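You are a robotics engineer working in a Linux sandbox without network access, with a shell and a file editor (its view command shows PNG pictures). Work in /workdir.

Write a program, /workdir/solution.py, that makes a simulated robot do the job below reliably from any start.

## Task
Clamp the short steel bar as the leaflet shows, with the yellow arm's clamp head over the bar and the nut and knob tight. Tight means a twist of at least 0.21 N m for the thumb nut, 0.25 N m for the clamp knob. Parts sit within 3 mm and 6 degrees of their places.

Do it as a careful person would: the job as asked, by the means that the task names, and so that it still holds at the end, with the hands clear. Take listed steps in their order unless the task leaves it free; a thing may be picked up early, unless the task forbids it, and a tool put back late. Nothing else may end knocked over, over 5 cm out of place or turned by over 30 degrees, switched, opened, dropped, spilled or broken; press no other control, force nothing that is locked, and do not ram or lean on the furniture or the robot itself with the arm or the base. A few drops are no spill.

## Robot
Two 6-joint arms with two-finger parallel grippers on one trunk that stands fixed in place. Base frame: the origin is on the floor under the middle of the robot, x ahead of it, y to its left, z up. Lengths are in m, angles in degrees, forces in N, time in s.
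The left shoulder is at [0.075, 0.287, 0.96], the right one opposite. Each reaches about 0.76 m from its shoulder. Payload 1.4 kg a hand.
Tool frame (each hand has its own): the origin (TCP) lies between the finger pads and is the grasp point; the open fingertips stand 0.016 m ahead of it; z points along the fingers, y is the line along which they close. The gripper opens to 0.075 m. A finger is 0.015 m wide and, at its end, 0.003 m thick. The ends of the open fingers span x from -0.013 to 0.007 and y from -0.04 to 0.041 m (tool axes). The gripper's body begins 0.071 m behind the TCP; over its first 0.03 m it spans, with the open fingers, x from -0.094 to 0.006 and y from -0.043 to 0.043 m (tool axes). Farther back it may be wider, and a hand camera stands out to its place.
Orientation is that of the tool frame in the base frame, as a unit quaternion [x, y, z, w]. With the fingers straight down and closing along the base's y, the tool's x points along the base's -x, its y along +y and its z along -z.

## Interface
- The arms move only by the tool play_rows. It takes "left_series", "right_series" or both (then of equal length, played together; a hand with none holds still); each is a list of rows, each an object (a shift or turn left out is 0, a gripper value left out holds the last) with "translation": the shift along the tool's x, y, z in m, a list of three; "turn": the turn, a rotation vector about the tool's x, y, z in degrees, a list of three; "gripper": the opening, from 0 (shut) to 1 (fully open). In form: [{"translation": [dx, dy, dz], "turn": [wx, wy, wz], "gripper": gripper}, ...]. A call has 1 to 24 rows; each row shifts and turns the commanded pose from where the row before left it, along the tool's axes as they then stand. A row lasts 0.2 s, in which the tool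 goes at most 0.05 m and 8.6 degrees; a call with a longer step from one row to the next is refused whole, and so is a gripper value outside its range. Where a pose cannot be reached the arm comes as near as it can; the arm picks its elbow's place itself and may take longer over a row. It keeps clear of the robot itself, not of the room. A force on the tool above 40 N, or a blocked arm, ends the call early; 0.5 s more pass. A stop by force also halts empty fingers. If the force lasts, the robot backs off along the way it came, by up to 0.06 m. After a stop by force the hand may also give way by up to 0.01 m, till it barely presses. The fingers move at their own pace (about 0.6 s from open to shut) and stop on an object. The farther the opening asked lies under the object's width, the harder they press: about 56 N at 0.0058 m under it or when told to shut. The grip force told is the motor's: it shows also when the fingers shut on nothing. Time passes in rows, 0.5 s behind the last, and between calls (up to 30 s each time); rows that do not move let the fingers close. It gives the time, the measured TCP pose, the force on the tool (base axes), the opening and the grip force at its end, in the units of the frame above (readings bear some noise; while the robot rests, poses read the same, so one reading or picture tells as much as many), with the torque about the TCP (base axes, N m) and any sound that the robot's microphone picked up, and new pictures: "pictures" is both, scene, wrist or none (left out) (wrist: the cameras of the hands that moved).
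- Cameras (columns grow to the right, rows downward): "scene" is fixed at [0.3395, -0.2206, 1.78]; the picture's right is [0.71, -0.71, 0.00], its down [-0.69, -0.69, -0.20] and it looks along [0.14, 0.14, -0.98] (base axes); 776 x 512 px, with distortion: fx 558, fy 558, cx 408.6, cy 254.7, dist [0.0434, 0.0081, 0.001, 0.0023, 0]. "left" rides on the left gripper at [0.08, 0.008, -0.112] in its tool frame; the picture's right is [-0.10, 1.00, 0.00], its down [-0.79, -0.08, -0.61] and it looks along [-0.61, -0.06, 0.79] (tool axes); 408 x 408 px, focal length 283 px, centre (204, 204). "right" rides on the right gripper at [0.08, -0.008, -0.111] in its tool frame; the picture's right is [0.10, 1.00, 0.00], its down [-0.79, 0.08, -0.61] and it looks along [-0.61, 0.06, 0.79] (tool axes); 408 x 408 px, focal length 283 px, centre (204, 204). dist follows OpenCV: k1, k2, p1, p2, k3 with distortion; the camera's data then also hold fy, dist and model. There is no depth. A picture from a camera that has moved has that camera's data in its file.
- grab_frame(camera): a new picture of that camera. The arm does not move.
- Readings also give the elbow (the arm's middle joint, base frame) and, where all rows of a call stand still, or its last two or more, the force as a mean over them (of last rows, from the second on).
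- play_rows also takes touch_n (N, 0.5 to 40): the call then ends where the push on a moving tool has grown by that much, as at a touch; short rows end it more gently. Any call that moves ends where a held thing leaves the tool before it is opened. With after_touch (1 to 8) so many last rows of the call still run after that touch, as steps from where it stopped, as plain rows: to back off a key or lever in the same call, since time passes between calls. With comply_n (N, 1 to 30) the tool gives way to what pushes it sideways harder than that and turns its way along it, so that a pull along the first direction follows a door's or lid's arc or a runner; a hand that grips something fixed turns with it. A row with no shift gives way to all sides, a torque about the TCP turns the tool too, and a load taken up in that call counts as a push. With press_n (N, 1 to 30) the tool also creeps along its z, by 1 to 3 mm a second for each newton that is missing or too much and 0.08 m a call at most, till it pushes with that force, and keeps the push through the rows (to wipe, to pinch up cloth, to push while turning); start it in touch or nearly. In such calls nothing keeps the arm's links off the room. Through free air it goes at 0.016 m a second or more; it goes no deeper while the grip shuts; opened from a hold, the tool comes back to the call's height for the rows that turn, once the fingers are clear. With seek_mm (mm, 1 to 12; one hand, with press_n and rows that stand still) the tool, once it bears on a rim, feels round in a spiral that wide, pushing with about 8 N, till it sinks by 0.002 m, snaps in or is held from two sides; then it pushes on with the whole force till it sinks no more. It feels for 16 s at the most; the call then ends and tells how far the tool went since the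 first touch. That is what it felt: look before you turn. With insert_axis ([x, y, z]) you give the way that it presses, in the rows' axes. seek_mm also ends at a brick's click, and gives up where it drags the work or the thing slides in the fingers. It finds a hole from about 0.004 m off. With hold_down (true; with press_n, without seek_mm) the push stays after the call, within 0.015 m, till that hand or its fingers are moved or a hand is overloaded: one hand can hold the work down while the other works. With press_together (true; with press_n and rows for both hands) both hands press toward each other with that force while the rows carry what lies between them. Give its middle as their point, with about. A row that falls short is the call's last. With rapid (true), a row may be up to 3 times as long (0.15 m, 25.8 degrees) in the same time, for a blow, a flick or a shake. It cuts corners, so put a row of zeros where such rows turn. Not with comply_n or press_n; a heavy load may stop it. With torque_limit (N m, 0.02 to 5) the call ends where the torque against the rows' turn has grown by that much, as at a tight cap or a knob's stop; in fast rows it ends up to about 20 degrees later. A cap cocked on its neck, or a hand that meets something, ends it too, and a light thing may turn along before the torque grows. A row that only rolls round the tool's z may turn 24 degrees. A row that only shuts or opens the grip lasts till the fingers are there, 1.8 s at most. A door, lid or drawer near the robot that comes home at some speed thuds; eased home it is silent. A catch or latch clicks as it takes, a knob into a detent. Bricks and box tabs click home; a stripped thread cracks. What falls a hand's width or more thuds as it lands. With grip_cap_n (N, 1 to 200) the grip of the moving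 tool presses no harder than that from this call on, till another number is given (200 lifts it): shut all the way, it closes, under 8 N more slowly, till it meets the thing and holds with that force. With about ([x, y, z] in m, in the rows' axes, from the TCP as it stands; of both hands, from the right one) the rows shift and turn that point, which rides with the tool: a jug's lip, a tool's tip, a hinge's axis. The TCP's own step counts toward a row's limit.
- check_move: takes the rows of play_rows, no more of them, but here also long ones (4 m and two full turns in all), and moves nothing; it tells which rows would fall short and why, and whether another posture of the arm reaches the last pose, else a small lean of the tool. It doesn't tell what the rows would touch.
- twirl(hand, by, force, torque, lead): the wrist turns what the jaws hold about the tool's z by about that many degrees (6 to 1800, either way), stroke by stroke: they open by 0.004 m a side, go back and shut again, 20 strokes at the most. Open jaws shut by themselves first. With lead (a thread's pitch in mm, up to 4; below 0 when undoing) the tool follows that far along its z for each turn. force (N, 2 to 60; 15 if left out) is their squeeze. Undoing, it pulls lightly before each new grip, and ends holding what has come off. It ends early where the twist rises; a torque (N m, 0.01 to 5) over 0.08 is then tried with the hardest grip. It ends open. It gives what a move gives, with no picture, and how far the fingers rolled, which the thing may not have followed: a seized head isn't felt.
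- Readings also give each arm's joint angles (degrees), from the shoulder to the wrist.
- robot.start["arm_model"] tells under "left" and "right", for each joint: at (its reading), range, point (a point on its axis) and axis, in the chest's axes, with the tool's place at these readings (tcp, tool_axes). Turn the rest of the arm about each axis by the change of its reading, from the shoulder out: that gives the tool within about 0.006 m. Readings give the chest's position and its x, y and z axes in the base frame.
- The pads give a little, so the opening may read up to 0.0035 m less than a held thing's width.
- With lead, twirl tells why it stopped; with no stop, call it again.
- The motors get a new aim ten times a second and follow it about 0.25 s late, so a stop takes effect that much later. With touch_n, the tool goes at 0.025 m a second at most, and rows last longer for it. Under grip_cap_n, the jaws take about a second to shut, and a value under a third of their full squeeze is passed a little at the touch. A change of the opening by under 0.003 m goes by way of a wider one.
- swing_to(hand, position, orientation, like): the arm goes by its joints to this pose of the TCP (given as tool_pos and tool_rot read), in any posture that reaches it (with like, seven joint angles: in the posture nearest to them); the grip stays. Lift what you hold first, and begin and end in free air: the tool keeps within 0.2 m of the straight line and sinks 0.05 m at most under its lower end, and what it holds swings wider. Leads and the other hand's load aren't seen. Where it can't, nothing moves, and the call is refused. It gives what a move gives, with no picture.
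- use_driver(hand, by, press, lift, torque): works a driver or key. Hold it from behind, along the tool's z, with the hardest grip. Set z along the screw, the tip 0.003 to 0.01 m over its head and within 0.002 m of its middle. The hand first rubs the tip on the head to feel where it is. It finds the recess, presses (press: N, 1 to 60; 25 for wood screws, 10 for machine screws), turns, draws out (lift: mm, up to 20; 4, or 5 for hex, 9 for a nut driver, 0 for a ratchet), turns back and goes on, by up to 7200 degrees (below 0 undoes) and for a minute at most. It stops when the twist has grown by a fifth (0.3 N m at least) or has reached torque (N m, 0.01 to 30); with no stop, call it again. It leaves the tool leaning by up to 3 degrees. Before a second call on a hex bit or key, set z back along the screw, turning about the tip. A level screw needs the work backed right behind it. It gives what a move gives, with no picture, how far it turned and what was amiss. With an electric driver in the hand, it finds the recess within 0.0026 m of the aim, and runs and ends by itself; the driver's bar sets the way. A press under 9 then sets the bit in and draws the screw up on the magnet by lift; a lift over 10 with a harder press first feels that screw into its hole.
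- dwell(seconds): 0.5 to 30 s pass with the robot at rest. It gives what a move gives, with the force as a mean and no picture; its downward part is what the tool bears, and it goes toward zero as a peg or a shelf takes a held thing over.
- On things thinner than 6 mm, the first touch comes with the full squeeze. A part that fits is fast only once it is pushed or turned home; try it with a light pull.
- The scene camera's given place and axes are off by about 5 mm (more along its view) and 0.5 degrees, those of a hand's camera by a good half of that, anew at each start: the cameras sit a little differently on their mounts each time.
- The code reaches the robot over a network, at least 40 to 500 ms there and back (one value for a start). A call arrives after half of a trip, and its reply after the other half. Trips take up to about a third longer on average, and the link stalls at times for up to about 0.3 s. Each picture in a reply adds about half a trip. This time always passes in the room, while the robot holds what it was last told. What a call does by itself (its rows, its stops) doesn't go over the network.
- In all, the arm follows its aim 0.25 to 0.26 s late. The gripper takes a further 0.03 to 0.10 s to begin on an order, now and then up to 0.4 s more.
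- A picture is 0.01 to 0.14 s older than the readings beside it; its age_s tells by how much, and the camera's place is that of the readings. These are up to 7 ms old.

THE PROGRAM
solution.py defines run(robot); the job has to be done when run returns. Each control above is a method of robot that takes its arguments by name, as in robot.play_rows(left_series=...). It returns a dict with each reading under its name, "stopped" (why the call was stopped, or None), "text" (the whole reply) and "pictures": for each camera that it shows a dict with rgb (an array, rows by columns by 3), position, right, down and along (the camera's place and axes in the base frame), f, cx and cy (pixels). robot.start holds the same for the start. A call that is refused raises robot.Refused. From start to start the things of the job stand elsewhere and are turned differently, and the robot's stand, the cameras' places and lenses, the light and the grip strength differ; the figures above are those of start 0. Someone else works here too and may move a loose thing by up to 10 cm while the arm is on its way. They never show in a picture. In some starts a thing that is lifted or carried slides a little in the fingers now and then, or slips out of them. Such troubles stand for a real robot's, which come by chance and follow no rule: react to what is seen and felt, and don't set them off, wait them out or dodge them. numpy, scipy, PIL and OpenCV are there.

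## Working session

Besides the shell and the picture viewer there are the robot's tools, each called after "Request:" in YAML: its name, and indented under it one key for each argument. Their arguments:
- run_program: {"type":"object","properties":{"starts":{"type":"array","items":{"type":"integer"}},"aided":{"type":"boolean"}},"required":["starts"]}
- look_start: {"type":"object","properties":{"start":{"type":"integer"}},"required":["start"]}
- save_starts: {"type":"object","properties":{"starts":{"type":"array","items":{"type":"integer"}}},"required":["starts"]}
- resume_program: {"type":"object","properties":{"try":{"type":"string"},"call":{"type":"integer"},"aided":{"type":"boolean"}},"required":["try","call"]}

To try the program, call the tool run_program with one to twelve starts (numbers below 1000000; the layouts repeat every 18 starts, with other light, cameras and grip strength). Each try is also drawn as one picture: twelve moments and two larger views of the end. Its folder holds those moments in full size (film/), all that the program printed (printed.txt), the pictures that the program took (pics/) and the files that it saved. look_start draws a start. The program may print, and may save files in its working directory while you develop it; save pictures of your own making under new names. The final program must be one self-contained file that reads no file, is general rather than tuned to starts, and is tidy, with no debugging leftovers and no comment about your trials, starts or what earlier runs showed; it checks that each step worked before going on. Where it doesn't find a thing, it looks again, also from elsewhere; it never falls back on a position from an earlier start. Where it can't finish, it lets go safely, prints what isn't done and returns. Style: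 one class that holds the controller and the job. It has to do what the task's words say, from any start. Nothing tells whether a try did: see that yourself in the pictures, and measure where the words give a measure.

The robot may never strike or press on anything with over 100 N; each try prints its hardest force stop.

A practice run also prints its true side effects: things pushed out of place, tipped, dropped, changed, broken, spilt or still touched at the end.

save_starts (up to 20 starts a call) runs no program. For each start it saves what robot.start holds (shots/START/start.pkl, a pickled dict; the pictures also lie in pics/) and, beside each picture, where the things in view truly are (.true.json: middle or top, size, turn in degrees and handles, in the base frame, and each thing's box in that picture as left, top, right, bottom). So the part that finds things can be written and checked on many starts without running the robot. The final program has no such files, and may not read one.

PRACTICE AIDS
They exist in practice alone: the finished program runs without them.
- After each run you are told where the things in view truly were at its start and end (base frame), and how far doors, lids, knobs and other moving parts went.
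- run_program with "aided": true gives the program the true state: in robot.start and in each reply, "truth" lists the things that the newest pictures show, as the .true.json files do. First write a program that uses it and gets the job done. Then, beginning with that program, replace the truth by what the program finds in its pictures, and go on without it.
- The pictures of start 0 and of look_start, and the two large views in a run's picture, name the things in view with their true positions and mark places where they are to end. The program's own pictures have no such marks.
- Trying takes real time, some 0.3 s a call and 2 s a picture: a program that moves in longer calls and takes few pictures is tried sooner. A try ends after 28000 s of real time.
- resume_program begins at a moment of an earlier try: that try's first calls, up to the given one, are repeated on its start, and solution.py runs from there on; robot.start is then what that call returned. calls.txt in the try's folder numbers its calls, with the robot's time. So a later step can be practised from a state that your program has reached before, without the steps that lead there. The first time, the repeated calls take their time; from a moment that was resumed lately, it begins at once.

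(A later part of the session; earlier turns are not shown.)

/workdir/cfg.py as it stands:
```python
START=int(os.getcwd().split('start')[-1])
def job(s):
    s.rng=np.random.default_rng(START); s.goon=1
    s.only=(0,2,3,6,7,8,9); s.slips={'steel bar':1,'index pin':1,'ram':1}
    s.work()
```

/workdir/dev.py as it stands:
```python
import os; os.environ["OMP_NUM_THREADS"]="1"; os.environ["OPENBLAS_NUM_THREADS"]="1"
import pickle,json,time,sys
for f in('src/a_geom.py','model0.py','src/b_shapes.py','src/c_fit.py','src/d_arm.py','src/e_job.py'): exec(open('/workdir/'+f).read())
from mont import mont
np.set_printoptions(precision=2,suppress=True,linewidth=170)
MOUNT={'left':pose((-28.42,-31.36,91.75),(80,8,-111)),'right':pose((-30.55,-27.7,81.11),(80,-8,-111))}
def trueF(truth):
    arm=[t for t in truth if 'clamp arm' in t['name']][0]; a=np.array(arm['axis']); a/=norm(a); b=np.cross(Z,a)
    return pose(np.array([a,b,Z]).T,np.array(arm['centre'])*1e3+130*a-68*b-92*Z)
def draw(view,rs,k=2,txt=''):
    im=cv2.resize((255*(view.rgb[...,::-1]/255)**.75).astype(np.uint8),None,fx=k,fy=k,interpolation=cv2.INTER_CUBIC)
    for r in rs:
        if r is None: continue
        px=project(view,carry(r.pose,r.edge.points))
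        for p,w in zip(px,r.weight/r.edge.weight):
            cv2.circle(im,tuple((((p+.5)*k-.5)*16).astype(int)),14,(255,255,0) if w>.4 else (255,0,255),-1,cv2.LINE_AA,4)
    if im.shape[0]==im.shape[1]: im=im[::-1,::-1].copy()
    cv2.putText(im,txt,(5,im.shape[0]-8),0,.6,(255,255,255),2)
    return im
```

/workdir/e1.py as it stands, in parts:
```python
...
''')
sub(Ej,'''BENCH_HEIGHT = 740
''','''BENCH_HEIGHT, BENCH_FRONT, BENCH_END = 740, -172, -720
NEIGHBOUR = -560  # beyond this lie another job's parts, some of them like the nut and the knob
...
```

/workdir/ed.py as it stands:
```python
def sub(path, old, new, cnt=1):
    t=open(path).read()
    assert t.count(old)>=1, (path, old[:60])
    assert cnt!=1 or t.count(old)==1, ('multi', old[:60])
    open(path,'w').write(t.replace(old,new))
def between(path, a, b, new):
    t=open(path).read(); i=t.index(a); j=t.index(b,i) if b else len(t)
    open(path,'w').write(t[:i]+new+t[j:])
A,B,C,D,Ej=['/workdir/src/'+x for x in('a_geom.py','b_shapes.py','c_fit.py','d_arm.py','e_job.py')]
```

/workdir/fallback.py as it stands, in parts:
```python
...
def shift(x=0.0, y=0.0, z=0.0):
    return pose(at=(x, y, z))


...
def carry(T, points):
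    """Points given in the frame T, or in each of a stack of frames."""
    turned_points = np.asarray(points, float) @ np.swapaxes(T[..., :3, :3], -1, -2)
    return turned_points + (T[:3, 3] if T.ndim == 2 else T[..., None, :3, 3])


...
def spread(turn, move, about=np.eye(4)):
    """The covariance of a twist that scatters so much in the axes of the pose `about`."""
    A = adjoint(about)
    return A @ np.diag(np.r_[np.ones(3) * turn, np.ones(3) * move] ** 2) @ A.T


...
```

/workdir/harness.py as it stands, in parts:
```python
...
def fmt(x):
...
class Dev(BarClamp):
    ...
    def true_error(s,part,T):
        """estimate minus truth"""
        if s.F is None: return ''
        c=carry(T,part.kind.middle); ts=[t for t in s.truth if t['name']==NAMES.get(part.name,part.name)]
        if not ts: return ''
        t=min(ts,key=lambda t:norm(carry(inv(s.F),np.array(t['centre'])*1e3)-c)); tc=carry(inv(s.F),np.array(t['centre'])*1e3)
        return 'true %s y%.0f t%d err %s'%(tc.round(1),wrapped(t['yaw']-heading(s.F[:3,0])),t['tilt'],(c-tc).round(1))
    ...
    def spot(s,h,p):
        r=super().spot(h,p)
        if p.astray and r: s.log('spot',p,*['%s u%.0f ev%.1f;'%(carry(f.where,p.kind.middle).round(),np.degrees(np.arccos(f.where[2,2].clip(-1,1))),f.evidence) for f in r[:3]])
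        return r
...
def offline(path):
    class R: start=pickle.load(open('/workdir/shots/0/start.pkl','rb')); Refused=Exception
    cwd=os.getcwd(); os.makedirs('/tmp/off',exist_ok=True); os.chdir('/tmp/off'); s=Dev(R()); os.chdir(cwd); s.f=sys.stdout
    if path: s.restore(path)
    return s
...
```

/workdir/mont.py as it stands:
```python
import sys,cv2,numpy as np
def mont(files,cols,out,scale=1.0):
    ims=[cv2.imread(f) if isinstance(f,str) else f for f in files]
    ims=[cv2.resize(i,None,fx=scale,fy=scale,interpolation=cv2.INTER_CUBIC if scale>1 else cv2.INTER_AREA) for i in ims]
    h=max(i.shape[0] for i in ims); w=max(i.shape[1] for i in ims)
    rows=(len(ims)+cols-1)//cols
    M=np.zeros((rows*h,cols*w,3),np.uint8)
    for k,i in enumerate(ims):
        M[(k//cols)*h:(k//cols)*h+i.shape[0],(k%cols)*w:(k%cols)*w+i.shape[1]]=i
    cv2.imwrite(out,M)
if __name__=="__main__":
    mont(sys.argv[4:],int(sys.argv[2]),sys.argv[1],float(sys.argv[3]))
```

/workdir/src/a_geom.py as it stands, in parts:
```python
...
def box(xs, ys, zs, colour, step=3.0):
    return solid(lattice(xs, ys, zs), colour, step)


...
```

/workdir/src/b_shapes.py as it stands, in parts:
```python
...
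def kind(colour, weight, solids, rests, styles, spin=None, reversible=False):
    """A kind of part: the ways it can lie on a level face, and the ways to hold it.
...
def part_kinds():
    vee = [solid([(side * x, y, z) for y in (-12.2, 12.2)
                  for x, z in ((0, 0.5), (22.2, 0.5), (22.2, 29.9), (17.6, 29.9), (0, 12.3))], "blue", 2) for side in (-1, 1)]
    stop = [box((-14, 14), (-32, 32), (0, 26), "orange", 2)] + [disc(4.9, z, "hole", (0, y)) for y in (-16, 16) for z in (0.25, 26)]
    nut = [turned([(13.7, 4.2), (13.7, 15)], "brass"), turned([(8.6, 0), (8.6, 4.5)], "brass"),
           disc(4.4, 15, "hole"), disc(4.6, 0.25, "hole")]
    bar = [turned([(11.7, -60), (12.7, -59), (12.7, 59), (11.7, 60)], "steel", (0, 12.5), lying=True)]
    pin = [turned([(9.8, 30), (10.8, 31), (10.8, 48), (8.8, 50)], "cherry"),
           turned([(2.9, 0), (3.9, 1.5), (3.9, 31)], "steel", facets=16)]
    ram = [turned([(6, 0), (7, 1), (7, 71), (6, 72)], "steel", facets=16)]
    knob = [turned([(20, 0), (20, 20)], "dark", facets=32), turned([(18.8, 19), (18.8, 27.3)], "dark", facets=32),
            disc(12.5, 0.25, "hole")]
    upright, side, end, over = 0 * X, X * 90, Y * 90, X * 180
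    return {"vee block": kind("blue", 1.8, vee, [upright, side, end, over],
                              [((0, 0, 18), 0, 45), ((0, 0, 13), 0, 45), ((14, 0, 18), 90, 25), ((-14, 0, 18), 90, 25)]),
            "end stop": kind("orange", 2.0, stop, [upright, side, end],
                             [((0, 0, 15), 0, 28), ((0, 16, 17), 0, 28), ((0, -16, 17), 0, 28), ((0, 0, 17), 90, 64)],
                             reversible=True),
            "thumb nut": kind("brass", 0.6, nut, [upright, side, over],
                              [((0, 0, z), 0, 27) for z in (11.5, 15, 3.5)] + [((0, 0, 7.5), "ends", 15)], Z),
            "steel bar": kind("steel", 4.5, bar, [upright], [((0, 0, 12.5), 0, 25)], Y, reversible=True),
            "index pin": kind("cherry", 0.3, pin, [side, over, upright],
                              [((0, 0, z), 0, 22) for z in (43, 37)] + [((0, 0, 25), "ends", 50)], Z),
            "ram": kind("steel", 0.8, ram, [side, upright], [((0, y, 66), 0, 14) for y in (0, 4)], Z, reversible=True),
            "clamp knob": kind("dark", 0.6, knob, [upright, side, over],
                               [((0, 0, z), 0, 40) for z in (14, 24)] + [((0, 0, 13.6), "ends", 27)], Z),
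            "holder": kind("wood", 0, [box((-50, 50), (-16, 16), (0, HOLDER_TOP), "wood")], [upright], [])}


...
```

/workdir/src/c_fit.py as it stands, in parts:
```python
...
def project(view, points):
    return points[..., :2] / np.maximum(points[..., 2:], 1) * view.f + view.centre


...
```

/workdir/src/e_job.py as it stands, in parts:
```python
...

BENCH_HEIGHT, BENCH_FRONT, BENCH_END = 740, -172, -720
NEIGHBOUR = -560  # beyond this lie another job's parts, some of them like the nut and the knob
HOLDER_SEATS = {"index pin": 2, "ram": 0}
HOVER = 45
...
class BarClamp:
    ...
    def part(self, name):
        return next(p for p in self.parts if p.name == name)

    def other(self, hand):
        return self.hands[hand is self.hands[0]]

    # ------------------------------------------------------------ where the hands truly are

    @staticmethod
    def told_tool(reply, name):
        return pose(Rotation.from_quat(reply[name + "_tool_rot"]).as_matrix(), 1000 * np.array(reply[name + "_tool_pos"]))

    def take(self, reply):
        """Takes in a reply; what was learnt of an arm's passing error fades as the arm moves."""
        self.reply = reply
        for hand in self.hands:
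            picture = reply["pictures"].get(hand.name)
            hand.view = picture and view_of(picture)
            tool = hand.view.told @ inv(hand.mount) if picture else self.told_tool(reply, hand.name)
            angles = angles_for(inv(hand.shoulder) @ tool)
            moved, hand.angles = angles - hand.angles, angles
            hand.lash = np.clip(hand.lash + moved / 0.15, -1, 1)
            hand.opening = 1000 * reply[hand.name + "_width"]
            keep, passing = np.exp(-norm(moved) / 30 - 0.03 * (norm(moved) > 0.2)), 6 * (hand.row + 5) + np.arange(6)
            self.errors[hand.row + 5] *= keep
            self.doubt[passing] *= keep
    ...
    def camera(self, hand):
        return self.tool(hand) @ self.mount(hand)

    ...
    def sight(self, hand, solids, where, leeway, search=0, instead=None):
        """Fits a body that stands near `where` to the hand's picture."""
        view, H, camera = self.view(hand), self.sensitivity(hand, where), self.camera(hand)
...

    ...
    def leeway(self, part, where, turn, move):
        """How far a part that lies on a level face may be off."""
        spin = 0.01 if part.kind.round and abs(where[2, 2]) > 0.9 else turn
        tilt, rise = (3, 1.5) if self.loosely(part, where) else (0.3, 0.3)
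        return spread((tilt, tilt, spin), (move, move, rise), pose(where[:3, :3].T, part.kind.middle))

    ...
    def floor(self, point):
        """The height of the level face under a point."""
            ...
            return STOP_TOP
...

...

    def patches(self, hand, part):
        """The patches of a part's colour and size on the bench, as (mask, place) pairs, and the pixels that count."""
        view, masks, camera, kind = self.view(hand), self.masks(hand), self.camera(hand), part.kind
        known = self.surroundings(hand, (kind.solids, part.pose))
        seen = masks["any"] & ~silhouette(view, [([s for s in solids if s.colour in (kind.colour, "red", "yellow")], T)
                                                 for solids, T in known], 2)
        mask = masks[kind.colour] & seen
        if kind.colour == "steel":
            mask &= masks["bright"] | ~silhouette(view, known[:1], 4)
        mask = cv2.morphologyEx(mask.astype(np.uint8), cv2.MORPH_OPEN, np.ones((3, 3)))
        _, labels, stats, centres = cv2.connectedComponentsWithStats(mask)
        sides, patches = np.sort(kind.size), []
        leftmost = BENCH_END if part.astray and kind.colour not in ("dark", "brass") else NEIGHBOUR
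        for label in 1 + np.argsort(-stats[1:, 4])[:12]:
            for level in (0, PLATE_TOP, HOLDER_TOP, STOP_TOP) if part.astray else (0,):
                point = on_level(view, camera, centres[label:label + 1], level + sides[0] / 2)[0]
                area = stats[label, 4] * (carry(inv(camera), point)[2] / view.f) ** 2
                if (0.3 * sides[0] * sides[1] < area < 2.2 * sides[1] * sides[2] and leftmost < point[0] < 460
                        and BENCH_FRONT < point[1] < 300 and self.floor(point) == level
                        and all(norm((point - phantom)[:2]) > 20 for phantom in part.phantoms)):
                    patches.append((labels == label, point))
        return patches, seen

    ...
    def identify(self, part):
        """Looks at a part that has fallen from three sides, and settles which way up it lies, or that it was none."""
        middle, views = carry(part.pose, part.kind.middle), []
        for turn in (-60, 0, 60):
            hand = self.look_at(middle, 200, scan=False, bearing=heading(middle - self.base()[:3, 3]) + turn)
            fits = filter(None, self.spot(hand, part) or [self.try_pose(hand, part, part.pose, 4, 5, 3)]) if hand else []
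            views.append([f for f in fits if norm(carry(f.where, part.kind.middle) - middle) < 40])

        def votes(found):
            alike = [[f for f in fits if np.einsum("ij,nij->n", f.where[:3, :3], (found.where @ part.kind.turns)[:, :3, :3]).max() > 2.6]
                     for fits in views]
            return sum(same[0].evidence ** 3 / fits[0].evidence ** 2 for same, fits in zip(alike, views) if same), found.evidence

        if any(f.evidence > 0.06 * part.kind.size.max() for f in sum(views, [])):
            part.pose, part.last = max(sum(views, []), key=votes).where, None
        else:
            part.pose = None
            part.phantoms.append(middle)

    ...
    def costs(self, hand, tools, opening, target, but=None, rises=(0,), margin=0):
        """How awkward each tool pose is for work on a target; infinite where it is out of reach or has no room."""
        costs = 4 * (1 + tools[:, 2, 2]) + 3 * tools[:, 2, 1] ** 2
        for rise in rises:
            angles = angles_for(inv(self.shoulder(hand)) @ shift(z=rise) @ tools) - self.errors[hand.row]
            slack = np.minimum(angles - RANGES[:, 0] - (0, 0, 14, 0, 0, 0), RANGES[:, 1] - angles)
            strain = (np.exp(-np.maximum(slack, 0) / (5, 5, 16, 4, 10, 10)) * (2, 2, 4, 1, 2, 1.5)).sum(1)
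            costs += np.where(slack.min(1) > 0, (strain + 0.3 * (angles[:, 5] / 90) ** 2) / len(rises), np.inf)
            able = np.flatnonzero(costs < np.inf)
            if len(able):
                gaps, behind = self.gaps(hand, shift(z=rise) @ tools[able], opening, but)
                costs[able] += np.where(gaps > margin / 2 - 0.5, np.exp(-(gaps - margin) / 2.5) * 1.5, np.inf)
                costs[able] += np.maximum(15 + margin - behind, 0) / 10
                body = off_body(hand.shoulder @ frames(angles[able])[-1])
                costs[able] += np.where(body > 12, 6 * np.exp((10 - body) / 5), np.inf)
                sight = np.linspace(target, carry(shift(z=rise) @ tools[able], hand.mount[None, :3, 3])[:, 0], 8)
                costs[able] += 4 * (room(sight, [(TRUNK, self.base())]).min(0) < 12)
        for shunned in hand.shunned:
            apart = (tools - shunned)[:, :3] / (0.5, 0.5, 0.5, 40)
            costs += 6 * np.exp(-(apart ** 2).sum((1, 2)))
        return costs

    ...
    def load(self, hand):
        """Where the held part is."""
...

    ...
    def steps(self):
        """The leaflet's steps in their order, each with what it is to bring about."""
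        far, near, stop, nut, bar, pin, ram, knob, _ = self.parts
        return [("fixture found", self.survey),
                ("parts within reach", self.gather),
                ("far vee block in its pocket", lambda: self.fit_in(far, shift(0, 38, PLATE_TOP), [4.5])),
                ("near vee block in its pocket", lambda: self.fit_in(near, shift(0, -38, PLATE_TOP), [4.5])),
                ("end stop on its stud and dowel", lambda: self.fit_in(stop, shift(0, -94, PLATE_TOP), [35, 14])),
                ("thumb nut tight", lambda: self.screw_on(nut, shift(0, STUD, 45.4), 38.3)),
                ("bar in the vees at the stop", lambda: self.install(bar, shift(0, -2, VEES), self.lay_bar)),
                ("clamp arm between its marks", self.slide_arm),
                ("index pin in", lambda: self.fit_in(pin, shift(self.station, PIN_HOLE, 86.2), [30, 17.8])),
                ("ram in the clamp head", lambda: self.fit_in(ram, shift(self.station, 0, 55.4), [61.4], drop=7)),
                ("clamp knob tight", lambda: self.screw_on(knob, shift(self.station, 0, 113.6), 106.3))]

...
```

```bash
cd /workdir; grep -n "= steel bar" runs/044_start318/out.txt | head -4 | cut -c1-190; awk '/= steel bar/{exit} /travel|@/{l=$0} END{print l}' runs/044_start318/out.txt; awk '/FORCED SLIP ram/{f=1} f&&/travel|spot ram/' runs/044_start312/out.txt | sed 's/^ *//' | cut -c1-100 | head -40 | tr '\n' '|'
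```

```text
14:    = steel bar <-81.9 169.8 7.7 y90 t0> up0 sh0.53 cov0.88 ev3 true [-244.6   10.    20. ] y0 t4 err [162.7 159.8   0.2]
158:     = steel bar <-74.1 188.7 7.7 y90 t0> up0 sh0.34 cov0.98 ev5 true [-244.6   10.    20. ] y0 t4 err [170.5 178.7   0.2]
159:    = steel bar <-63.7 188.8 7.7 y90 t0> up0 sh0.37 cov0.99 ev9 true [-244.6   10.    20. ] y0 t4 err [180.9 178.8   0.2]
176:    = steel bar <-70.0 202.2 7.7 y92 t0> up0 sh0.38 cov0.99 ev6 true [-244.6   10.    20. ] y0 t4 err [174.5 192.2   0.2]
  travel @2 right <-7.8 -83.9 221.0 y-115 t20> True
spot ram [195.  92.   7.] u90 ev8.2; [195.  92.   7.] u90 ev7.9;|travel @335 right <170.5 63.9 79.7 y-118 t40> True|spot ram [196.  90.   7.] u90 ev7.0; [196.  90.   7.] u90 ev6.9;|travel @336 right <170.5 63.9 79.7 y-118 t40> True|spot ram [196.  91.   7.] u90 ev7.5; [196.  91.   7.] u90 ev7.3;|travel @337 right <181.7 57.1 79.7 y-98 t40> True|spot ram [195.  90.   7.] u90 ev11.6; [195.  90.   7.] u90 ev11.3; [ 61. 228.  36.] u0 ev2.7;|travel @338 right <205.3 91.9 71.7 y-132 t50> True|travel @364 right <102.7 -57.6 144.9 y-118 t30> True|spot ram [ 35. 230.   7.] u90 ev4.1; [ 35. 230.   7.] u90 ev4.1; [142.  58.   7.] u90 ev2.7;|travel @365 right <100.9 -415.5 287.6 y-160 t8> True|travel @366 left <-2.2 231.6 79.8 y167 t40> True|travel @367 left <-2.2 231.6 79.8 y167 t40> True|travel @368 left <-2.2 231.6 79.8 y167 t40> True|travel @369 left <-458.3 143.8 284.0 y-108 t5> True|travel @370 right <139.9 -77.8 144.9 y-123 t30> True|spot ram [137.  72.   7.] u90 ev2.3; [137.  72.   7.] u90 ev2.1;|travel @371 right <113.8 42.2 79.7 y-114 t40> True|spot ram [141.  70.   7.] u90 ev3.7; [142.  69.   7.] u90 ev3.5;|travel @372 right <113.8 42.2 79.7 y-114 t40> True|travel @373 right <125.5 36.2 79.7 y-94 t40> True|spot ram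 [135.  82.   7.] u90 ev2.0; [134.  86.   7.] u90 ev1.8;|travel @374 right <136.5 15.9 125.7 y-117 t40> True|spot ram [ 21. 241.   7.] u90 ev4.1; [ 21. 241.   7.] u90 ev4.1;|travel @375 right <100.7 -415.8 287.2 y-160 t8> True|travel @376 left <-14.1 229.4 79.8 y-172 t40> True|travel @377 left <-14.1 229.4 79.8 y-172 t40> True|travel @378 left <-14.1 229.4 79.8 y-172 t40> True|travel @379 left <-459.9 147.0 284.1 y-108 t5> True|travel @380 right <148.0 -159.6 159.7 y-130 t20> True|travel @381 right <-76.8 -69.8 159.7 y-97 t20> True|travel @382 right <100.5 -415.9 287.0 y-160 t8> True|travel @383 left <-124.0 88.5 159.7 y-159 t20> True|spot ram [106. 259.   7.] u90 ev1.8; [106. 259.   7.] u90 ev1.8;|travel @384 left <58.6 247.2 72.3 y-174 t50> True|travel @385 left <58.6 247.2 72.3 y-174 t50> True|travel @386 left <58.6 247.2 72.3 y-174 t50> True|travel @387 left <-131.3 -109.4 159.7 y174 t20> True|travel @388 left <-290.6 -1.8 173.8 y-165 t10> True|travel @389 left <-315.3 107.1 174.3 y-141 t0> True|
```

```bash
cd /workdir; python3 mont.py v/a.png 4 0.45 runs/044_start318/dbg/0002r.jpg runs/044_start318/dbg/007[5-9]l.jpg runs/044_start312/dbg/{0364r,0370r,0371r,0373r,0366l}.jpg runs/044_start313/dbg/$(awk '/FORCED SLIP ram/{f=1} f&&/travel @/{n++; if(n==2){sub("@","",$2); printf "%04d",$2; exit}}' runs/044_start313/out.txt)r.jpg
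```

```text
(no output)
```

View /workdir/v/a.png

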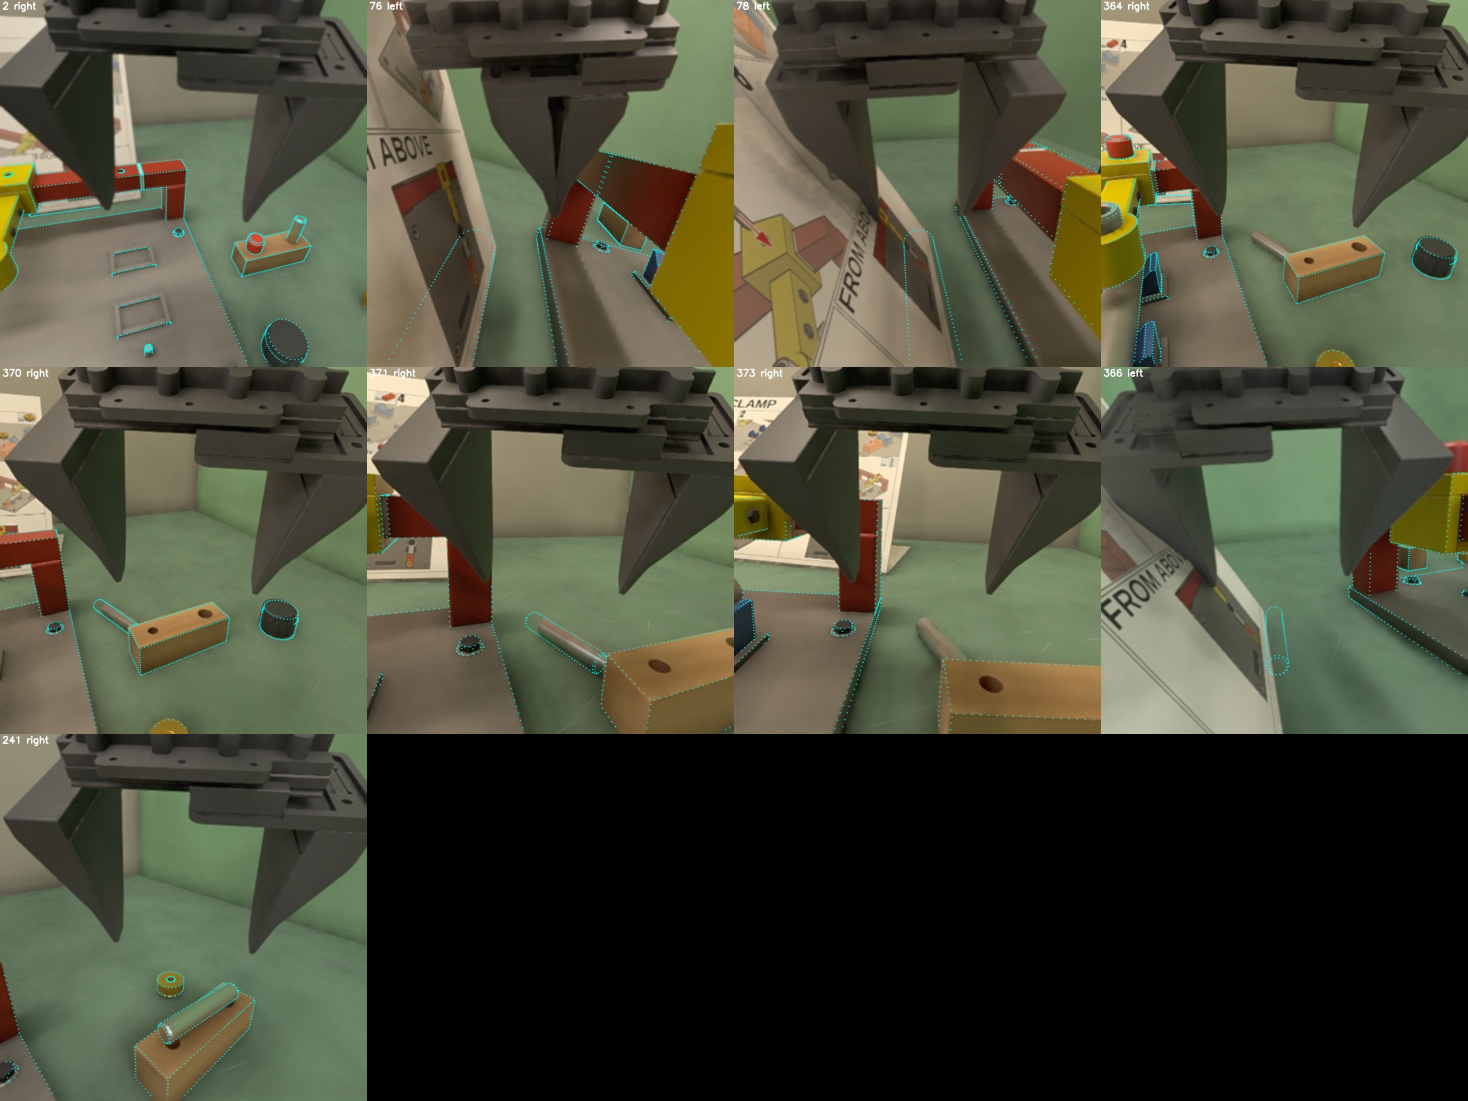

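```bash
cd /workdir; cat > t39.py <<'E'
from harness import *
import glob,collections
R=collections.defaultdict(list)
for f in glob.glob('runs/0[34]*/ck/fixture_found.pkl'):
    d=pickle.load(open(f,'rb'))
    if d.get('F') is None: continue
    for t in d['truth']: R[t['name']].append(carry(inv(d['F']),np.array(t['centre'])*1e3))
for k,v in R.items():
    if 'flat' not in k: v=np.array(v); print(k,len(v),v.min(0).round(),v.max(0).round())
ims=[]
for f in ['runs/043_start309/ck/v0072l.pkl','runs/043_start309/ck/v0073l.pkl']:
    s=offline(f); h=s.hands[0]
    so=[box((-6,6),(-42,42),(0,5),'wood')]+[box((-20,20),ys,(0,7.5),'wood') for ys in((-52,-40),(40,52))]+[box(xs,ys,(7,13),'wood') for ys in((-52,-40),(40,52)) for xs in((-20,-11),(11,20))]
    T=shift(-245,10,0); fd=s.sight(h,so,T,spread((.1,.1,1),(3,3,.1)),3); print(fd.share,fmt(s.camera(h)@fd.pose))
    c=project(h.view,carry(fd.pose,np.array([0,0,5.]))); im=draw(h.view,[fd],6); c=((408-c)*6).astype(int); ims.append(im[c[1]-450:c[1]+450,c[0]-350:c[0]+350])
cv2.imwrite('v/a.png',np.hstack(ims))
E
python3 t39.py
```

```text
vee block 75 [-413. -150.   15.] [-233.  189.   15.]
short steel bar 42 [-245.   10.   20.] [-244.   11.   20.]
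index pin 42 [154.  -1.  27.] [155.   1.  27.]
small ram 42 [214.   0.  36.] [216.   1.  36.]
thumb nut 42 [ 122. -165.    8.] [306. 111.   8.]
clamp knob 42 [  56. -159.   14.] [302. 130.  14.]
small clamp arm 42 [-130.   68.   92.] [-130.   68.   92.]
leaflet 35 [-206.  262.  133.] [-10. 381. 133.]
end stop 39 [-428. -118.   13.] [-264.  160.   13.]
steel pinion 2 [-645.   40.    8.] [-645.   41.    8.]
0.33645052760893585 <-245.8 16.3 -0.0 y0 t0>
0.3996604258151753 <-246.0 15.5 -0.0 y1 t0>
```

View /workdir/v/a.png

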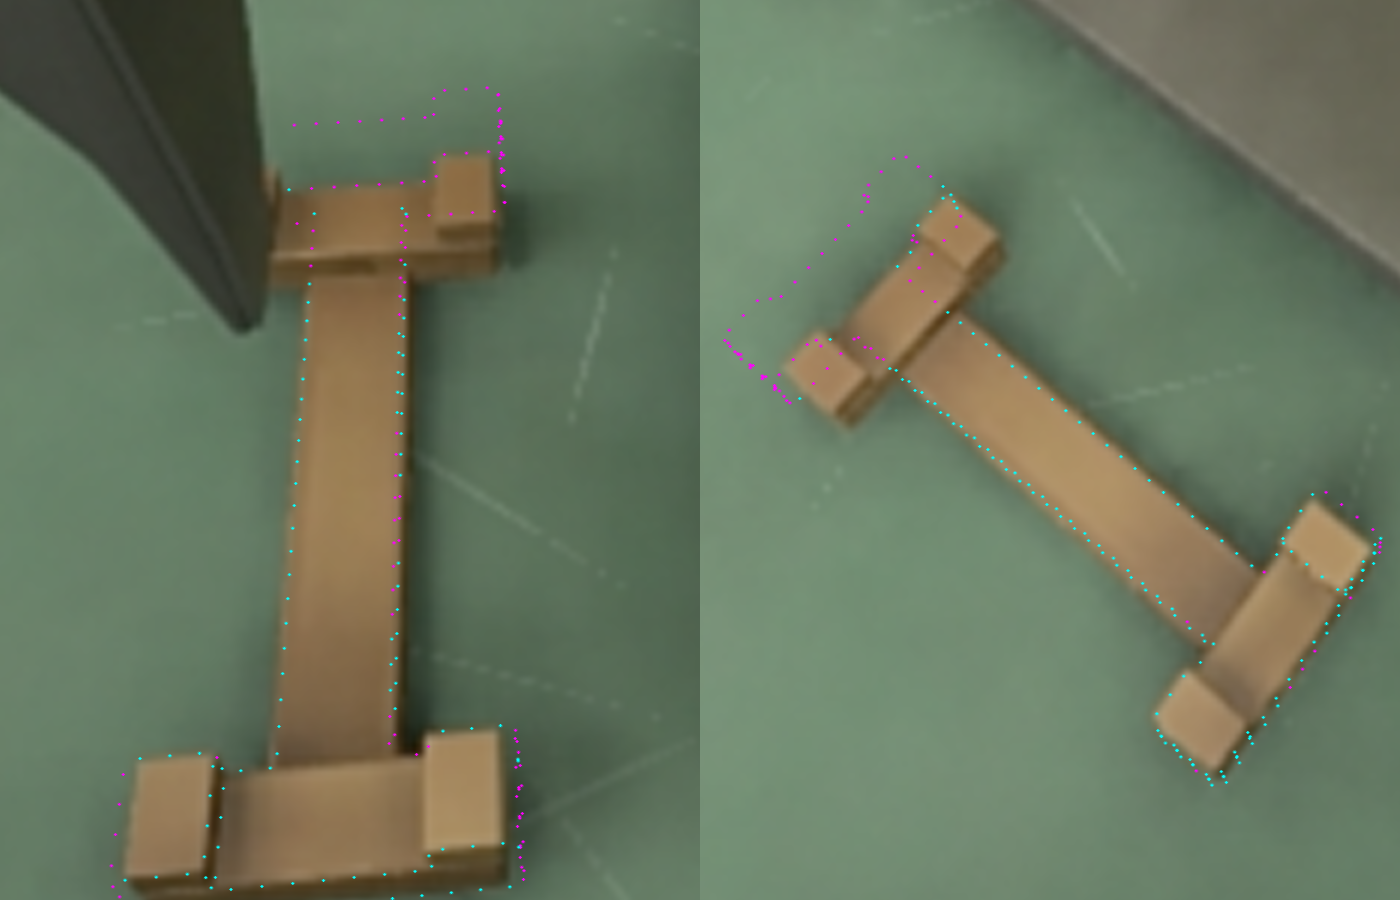

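```bash
cd /workdir; cat > e4.py <<'E'
from ed import *
sub(B,'''    upright, side, end, over =''','''    cradle = [box((-6.3, 6.3), (-35, 35), (0, 4), "wood")]
    for ys in ((-46, -34), (34, 46)):
        cradle += [box(xs, ys, (0, top), "wood") for xs, top in (((-19, -11), 12), ((-11, 11), 7.5), ((11, 19), 12))]
    upright, side, end, over =''')
sub(B,'''"wood")], [upright], [])}''','''"wood")], [upright], []),
            "cradle": kind("wood", 0, cradle, [upright], [])}''')
sub(Ej,'knob, _ = self.parts','knob, *_ = self.parts')
sub(Ej,'''BENCH_HEIGHT, BENCH_FRONT, BENCH_END = 740, -172, -720
NEIGHBOUR = -560  # beyond this lie another job's parts, some of them like the nut and the knob
''','''BENCH_HEIGHT = 740
''')
sub(Ej,'''        leftmost = BENCH_END if part.astray and kind.colour not in ("dark", "brass") else NEIGHBOUR
''','')
sub(Ej,'''                if (0.3 * sides[0] * sides[1] < area < 2.2 * sides[1] * sides[2] and leftmost < point[0] < 460
                        and BENCH_FRONT < point[1] < 300 and self.floor(point) == level
                        and all(norm((point - phantom)[:2]) > 20 for phantom in part.phantoms)):
''','''                if (0.3 * sides[0] * sides[1] < area < 2.2 * sides[1] * sides[2]
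                        and self.floor(point) == level and self.on_bench(part, point)):
''')
sub(Ej,'''    def patches(self''','''    @staticmethod
    def on_bench(part, point):
        """Whether a point is on this job's bench, away from what looks like the part: paper, floor, other jobs' parts."""
        x, y, colour = *point[:2], part.kind.colour
        left = -720 if part.astray and colour not in ("dark", "brass") else -560
        front, back = (-170, 155) if colour == "steel" else (-190, 300)
        return (left < x < 460 and front < y < (140 if -190 < x < 90 else back)
                and all(norm((point - phantom)[:2]) > 20 for phantom in part.phantoms))

    def patches(self''')
sub(Ej,'f.evidence > 0.06 * part.kind.size.max() for','f.evidence > (part.kind.size.max() / 50) ** 2 for')
sub(Ej,'''                costs[able] += np.maximum(15 + margin - behind, 0) / 10
''','''                costs[able] += np.where(behind > 4 * margin - 120, np.maximum(15 + margin - behind, 0) / 10, np.inf)
''')
sub(Ej,'(3, 1.5) if self.loosely','(7, 2.5) if self.loosely')
E
python3 e4.py; cat > t40.py <<'E'
from harness import *
import glob
# cradle spotting and first-sighting regression over recorded views
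for f in ['runs/043_start309/ck/v0072l.pkl','runs/043_start309/ck/v0073l.pkl','runs/044_start318/ck/v0002r.pkl','runs/044_start318/ck/v0004l.pkl']+sorted(glob.glob('runs/044_start316/ck/v0*.pkl'))[:60:2]:
    s=offline(f); h=[h for h in s.hands if h.view is not None][0]
    if not s.frame: continue
    t=time.time(); r=s.spot(h,s.part('cradle')); t=time.time()-t
    b=s.part('steel bar'); 
    if r or t>.5: print(f[9:],'bar',fmt(b.pose),'cradle',[(fmt(x.where),round(x.evidence)) for x in r[:1]],'%.1fs'%t)
for f in sorted(glob.glob('runs/044_start321/ck/v03[01]*.pkl'))+sorted(glob.glob('runs/044_start315/ck/v03[5-9]*.pkl')):
    s=offline(f); h=[h for h in s.hands if h.view is not None][0]
    for p in (s.part('ram'),s.part('index pin')):
        if p.astray and not p.seated and not h.held:
            print(f[9:],s.true_error(p,shift())[:35],end=' '); p.pose=None
            if not s.spot(h,p): print()
E
python3 t40.py | cut -c1-190
```

```text
start309/ck/v0072l.pkl bar None cradle [('<-245.9 10.5 0.0 y0 t0>', 58)] 0.2s
start309/ck/v0073l.pkl bar <-153.0 -186.6 7.7 y90 t0> cradle [('<-245.8 10.0 0.0 y0 t0>', 67)] 0.2s
start316/ck/v0067r.pkl bar <-213.6 10.1 0.3 y1 t0> cradle [('<-245.6 10.5 0.0 y-0 t0>', 32)] 0.1s
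start316/ck/v0089l.pkl bar <-213.6 -35.8 0.3 y6 t0> cradle [('<-245.0 10.8 0.0 y0 t0>', 74)] 0.1s
start316/ck/v0092r.pkl bar <-213.1 -35.6 0.3 y6 t0> cradle [('<-245.6 10.4 0.0 y-0 t0>', 46)] 0.1s
start316/ck/v0103r.pkl bar <-213.1 -39.4 0.3 y6 t0> cradle [('<-245.5 10.5 -0.0 y-0 t0>', 33)] 0.2s
start316/ck/v0107r.pkl bar <-213.1 -39.4 0.3 y6 t0> cradle [('<-245.5 10.8 0.0 y0 t0>', 61)] 0.1s
start316/ck/v0109r.pkl bar <-212.9 -39.8 0.3 y6 t0> cradle [('<-245.5 10.1 0.0 y-0 t0>', 32)] 0.1s
start316/ck/v0115r.pkl bar <-213.0 -40.3 0.3 y6 t0> cradle [('<-245.5 6.8 0.0 y-0 t0>', 6)] 0.1s
start316/ck/v0121l.pkl bar <-209.9 -40.6 0.3 y0 t0> cradle [('<-245.3 10.7 0.0 y0 t0>', 74)] 0.1s
start316/ck/v0124r.pkl bar <-209.0 -40.6 0.3 y1 t0> cradle [('<-245.4 10.3 0.0 y-0 t0>', 56)] 0.1s
start316/ck/v0140r.pkl bar <-214.7 -44.4 0.3 y0 t0> cradle [('<-245.6 10.4 0.0 y-0 t0>', 13)] 0.2s
start316/ck/v0144r.pkl bar <-214.7 -44.4 0.3 y0 t0> cradle [('<-245.5 10.8 0.0 y0 t0>', 63)] 0.2s
start321/ck/v0300r.pkl true [216.5  14.3  59. ] y3 t27 err spot ram [216.   6.  66.] u13 ev5.4; [216.   0.  34.] u3 ev2.2; [226.  75.   7.] u90 ev1.7;
start321/ck/v0301r.pkl true [216.5  14.3  59. ] y3 t27 err spot ram [158.  59.  36.] u0 ev3.4; [219.   9.  63.] u9 ev3.3; [157.  -0.  33.] u5 ev1.6;
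start321/ck/v0307r.pkl true [216.5  14.3  59. ] y3 t27 err spot ram [214.  -2.  69.] u1 ev2.7; [216.   1.  36.] u9 ev2.4; [157.   1.  68.] u5 ev1.9;
start321/ck/v0314r.pkl true [216.5  14.3  59. ] y3 t27 err spot ram [213.   0.  67.] u6 ev2.4; [154.   2.  66.] u7 ev1.6;
start321/ck/v0316r.pkl true [216.5  14.3  59. ] y3 t27 err spot ram [152.  -3.  62.] u3 ev2.9; [223.   3.  72.] u9 ev1.5;
```

```bash
cd /workdir && ls && cat cfg.py && cat build && cat stub.py && wc -l src/*.py
```

```text
__pycache__
astray.pkl
ba.py
base.py
build
cams.pkl
cfg.py
col.py
crop.py
dev.py
e.py
e1.py
e2.py
e3.py
e4.py
ed.py
ev
fallback.py
fing.pkl
fits.pkl
g.py
guard.pkl
harness.py
held.pkl
hues.pkl
kin.py
lay.py
m
model0.py
mont.py
o
obs.pkl
pics
rect.py
runs
shots
sm
solution.py
src
src_bak1
start0
stub.py
t.py
t10.py
t11.py
t12.py
t13.py
t14.py
t15.py
t16.py
t17.py
t18.py
t19.py
t2.py
t20.py
t21.py
t22.py
t23.py
t24.py
t25.py
t26.py
t27.py
t28.py
t29.py
t3.py
t30.py
t31.py
t32.py
t33.py
t34.py
t35.py
t36.py
t37.py
t38.py
t39.py
t4.py
t40.py
t5.py
t6.py
t7.py
t8.py
t9.py
tq
v
zoom.py
START=int(os.getcwd().split('start')[-1])
def job(s):
    s.rng=np.random.default_rng(START); s.goon=1
    s.only=(0,2,3,6,7,8,9); s.slips={'steel bar':1,'index pin':1,'ram':1}
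    s.work()
#!/bin/bash
# build: solution.py from src
python3 - <<'P'
t='\n\n\n'.join(open('/workdir/src/'+f).read().strip('\n') for f in('a_geom.py','b_shapes.py','c_fit.py','d_arm.py','e_job.py'))+'\n'
open('/workdir/solution.py','w').write(t)
P
import sys; sys.path.insert(0,'/workdir')
from harness import run
  157 src/a_geom.py
  134 src/b_shapes.py
  257 src/c_fit.py
   80 src/d_arm.py
 1158 src/e_job.py
 1786 total
```

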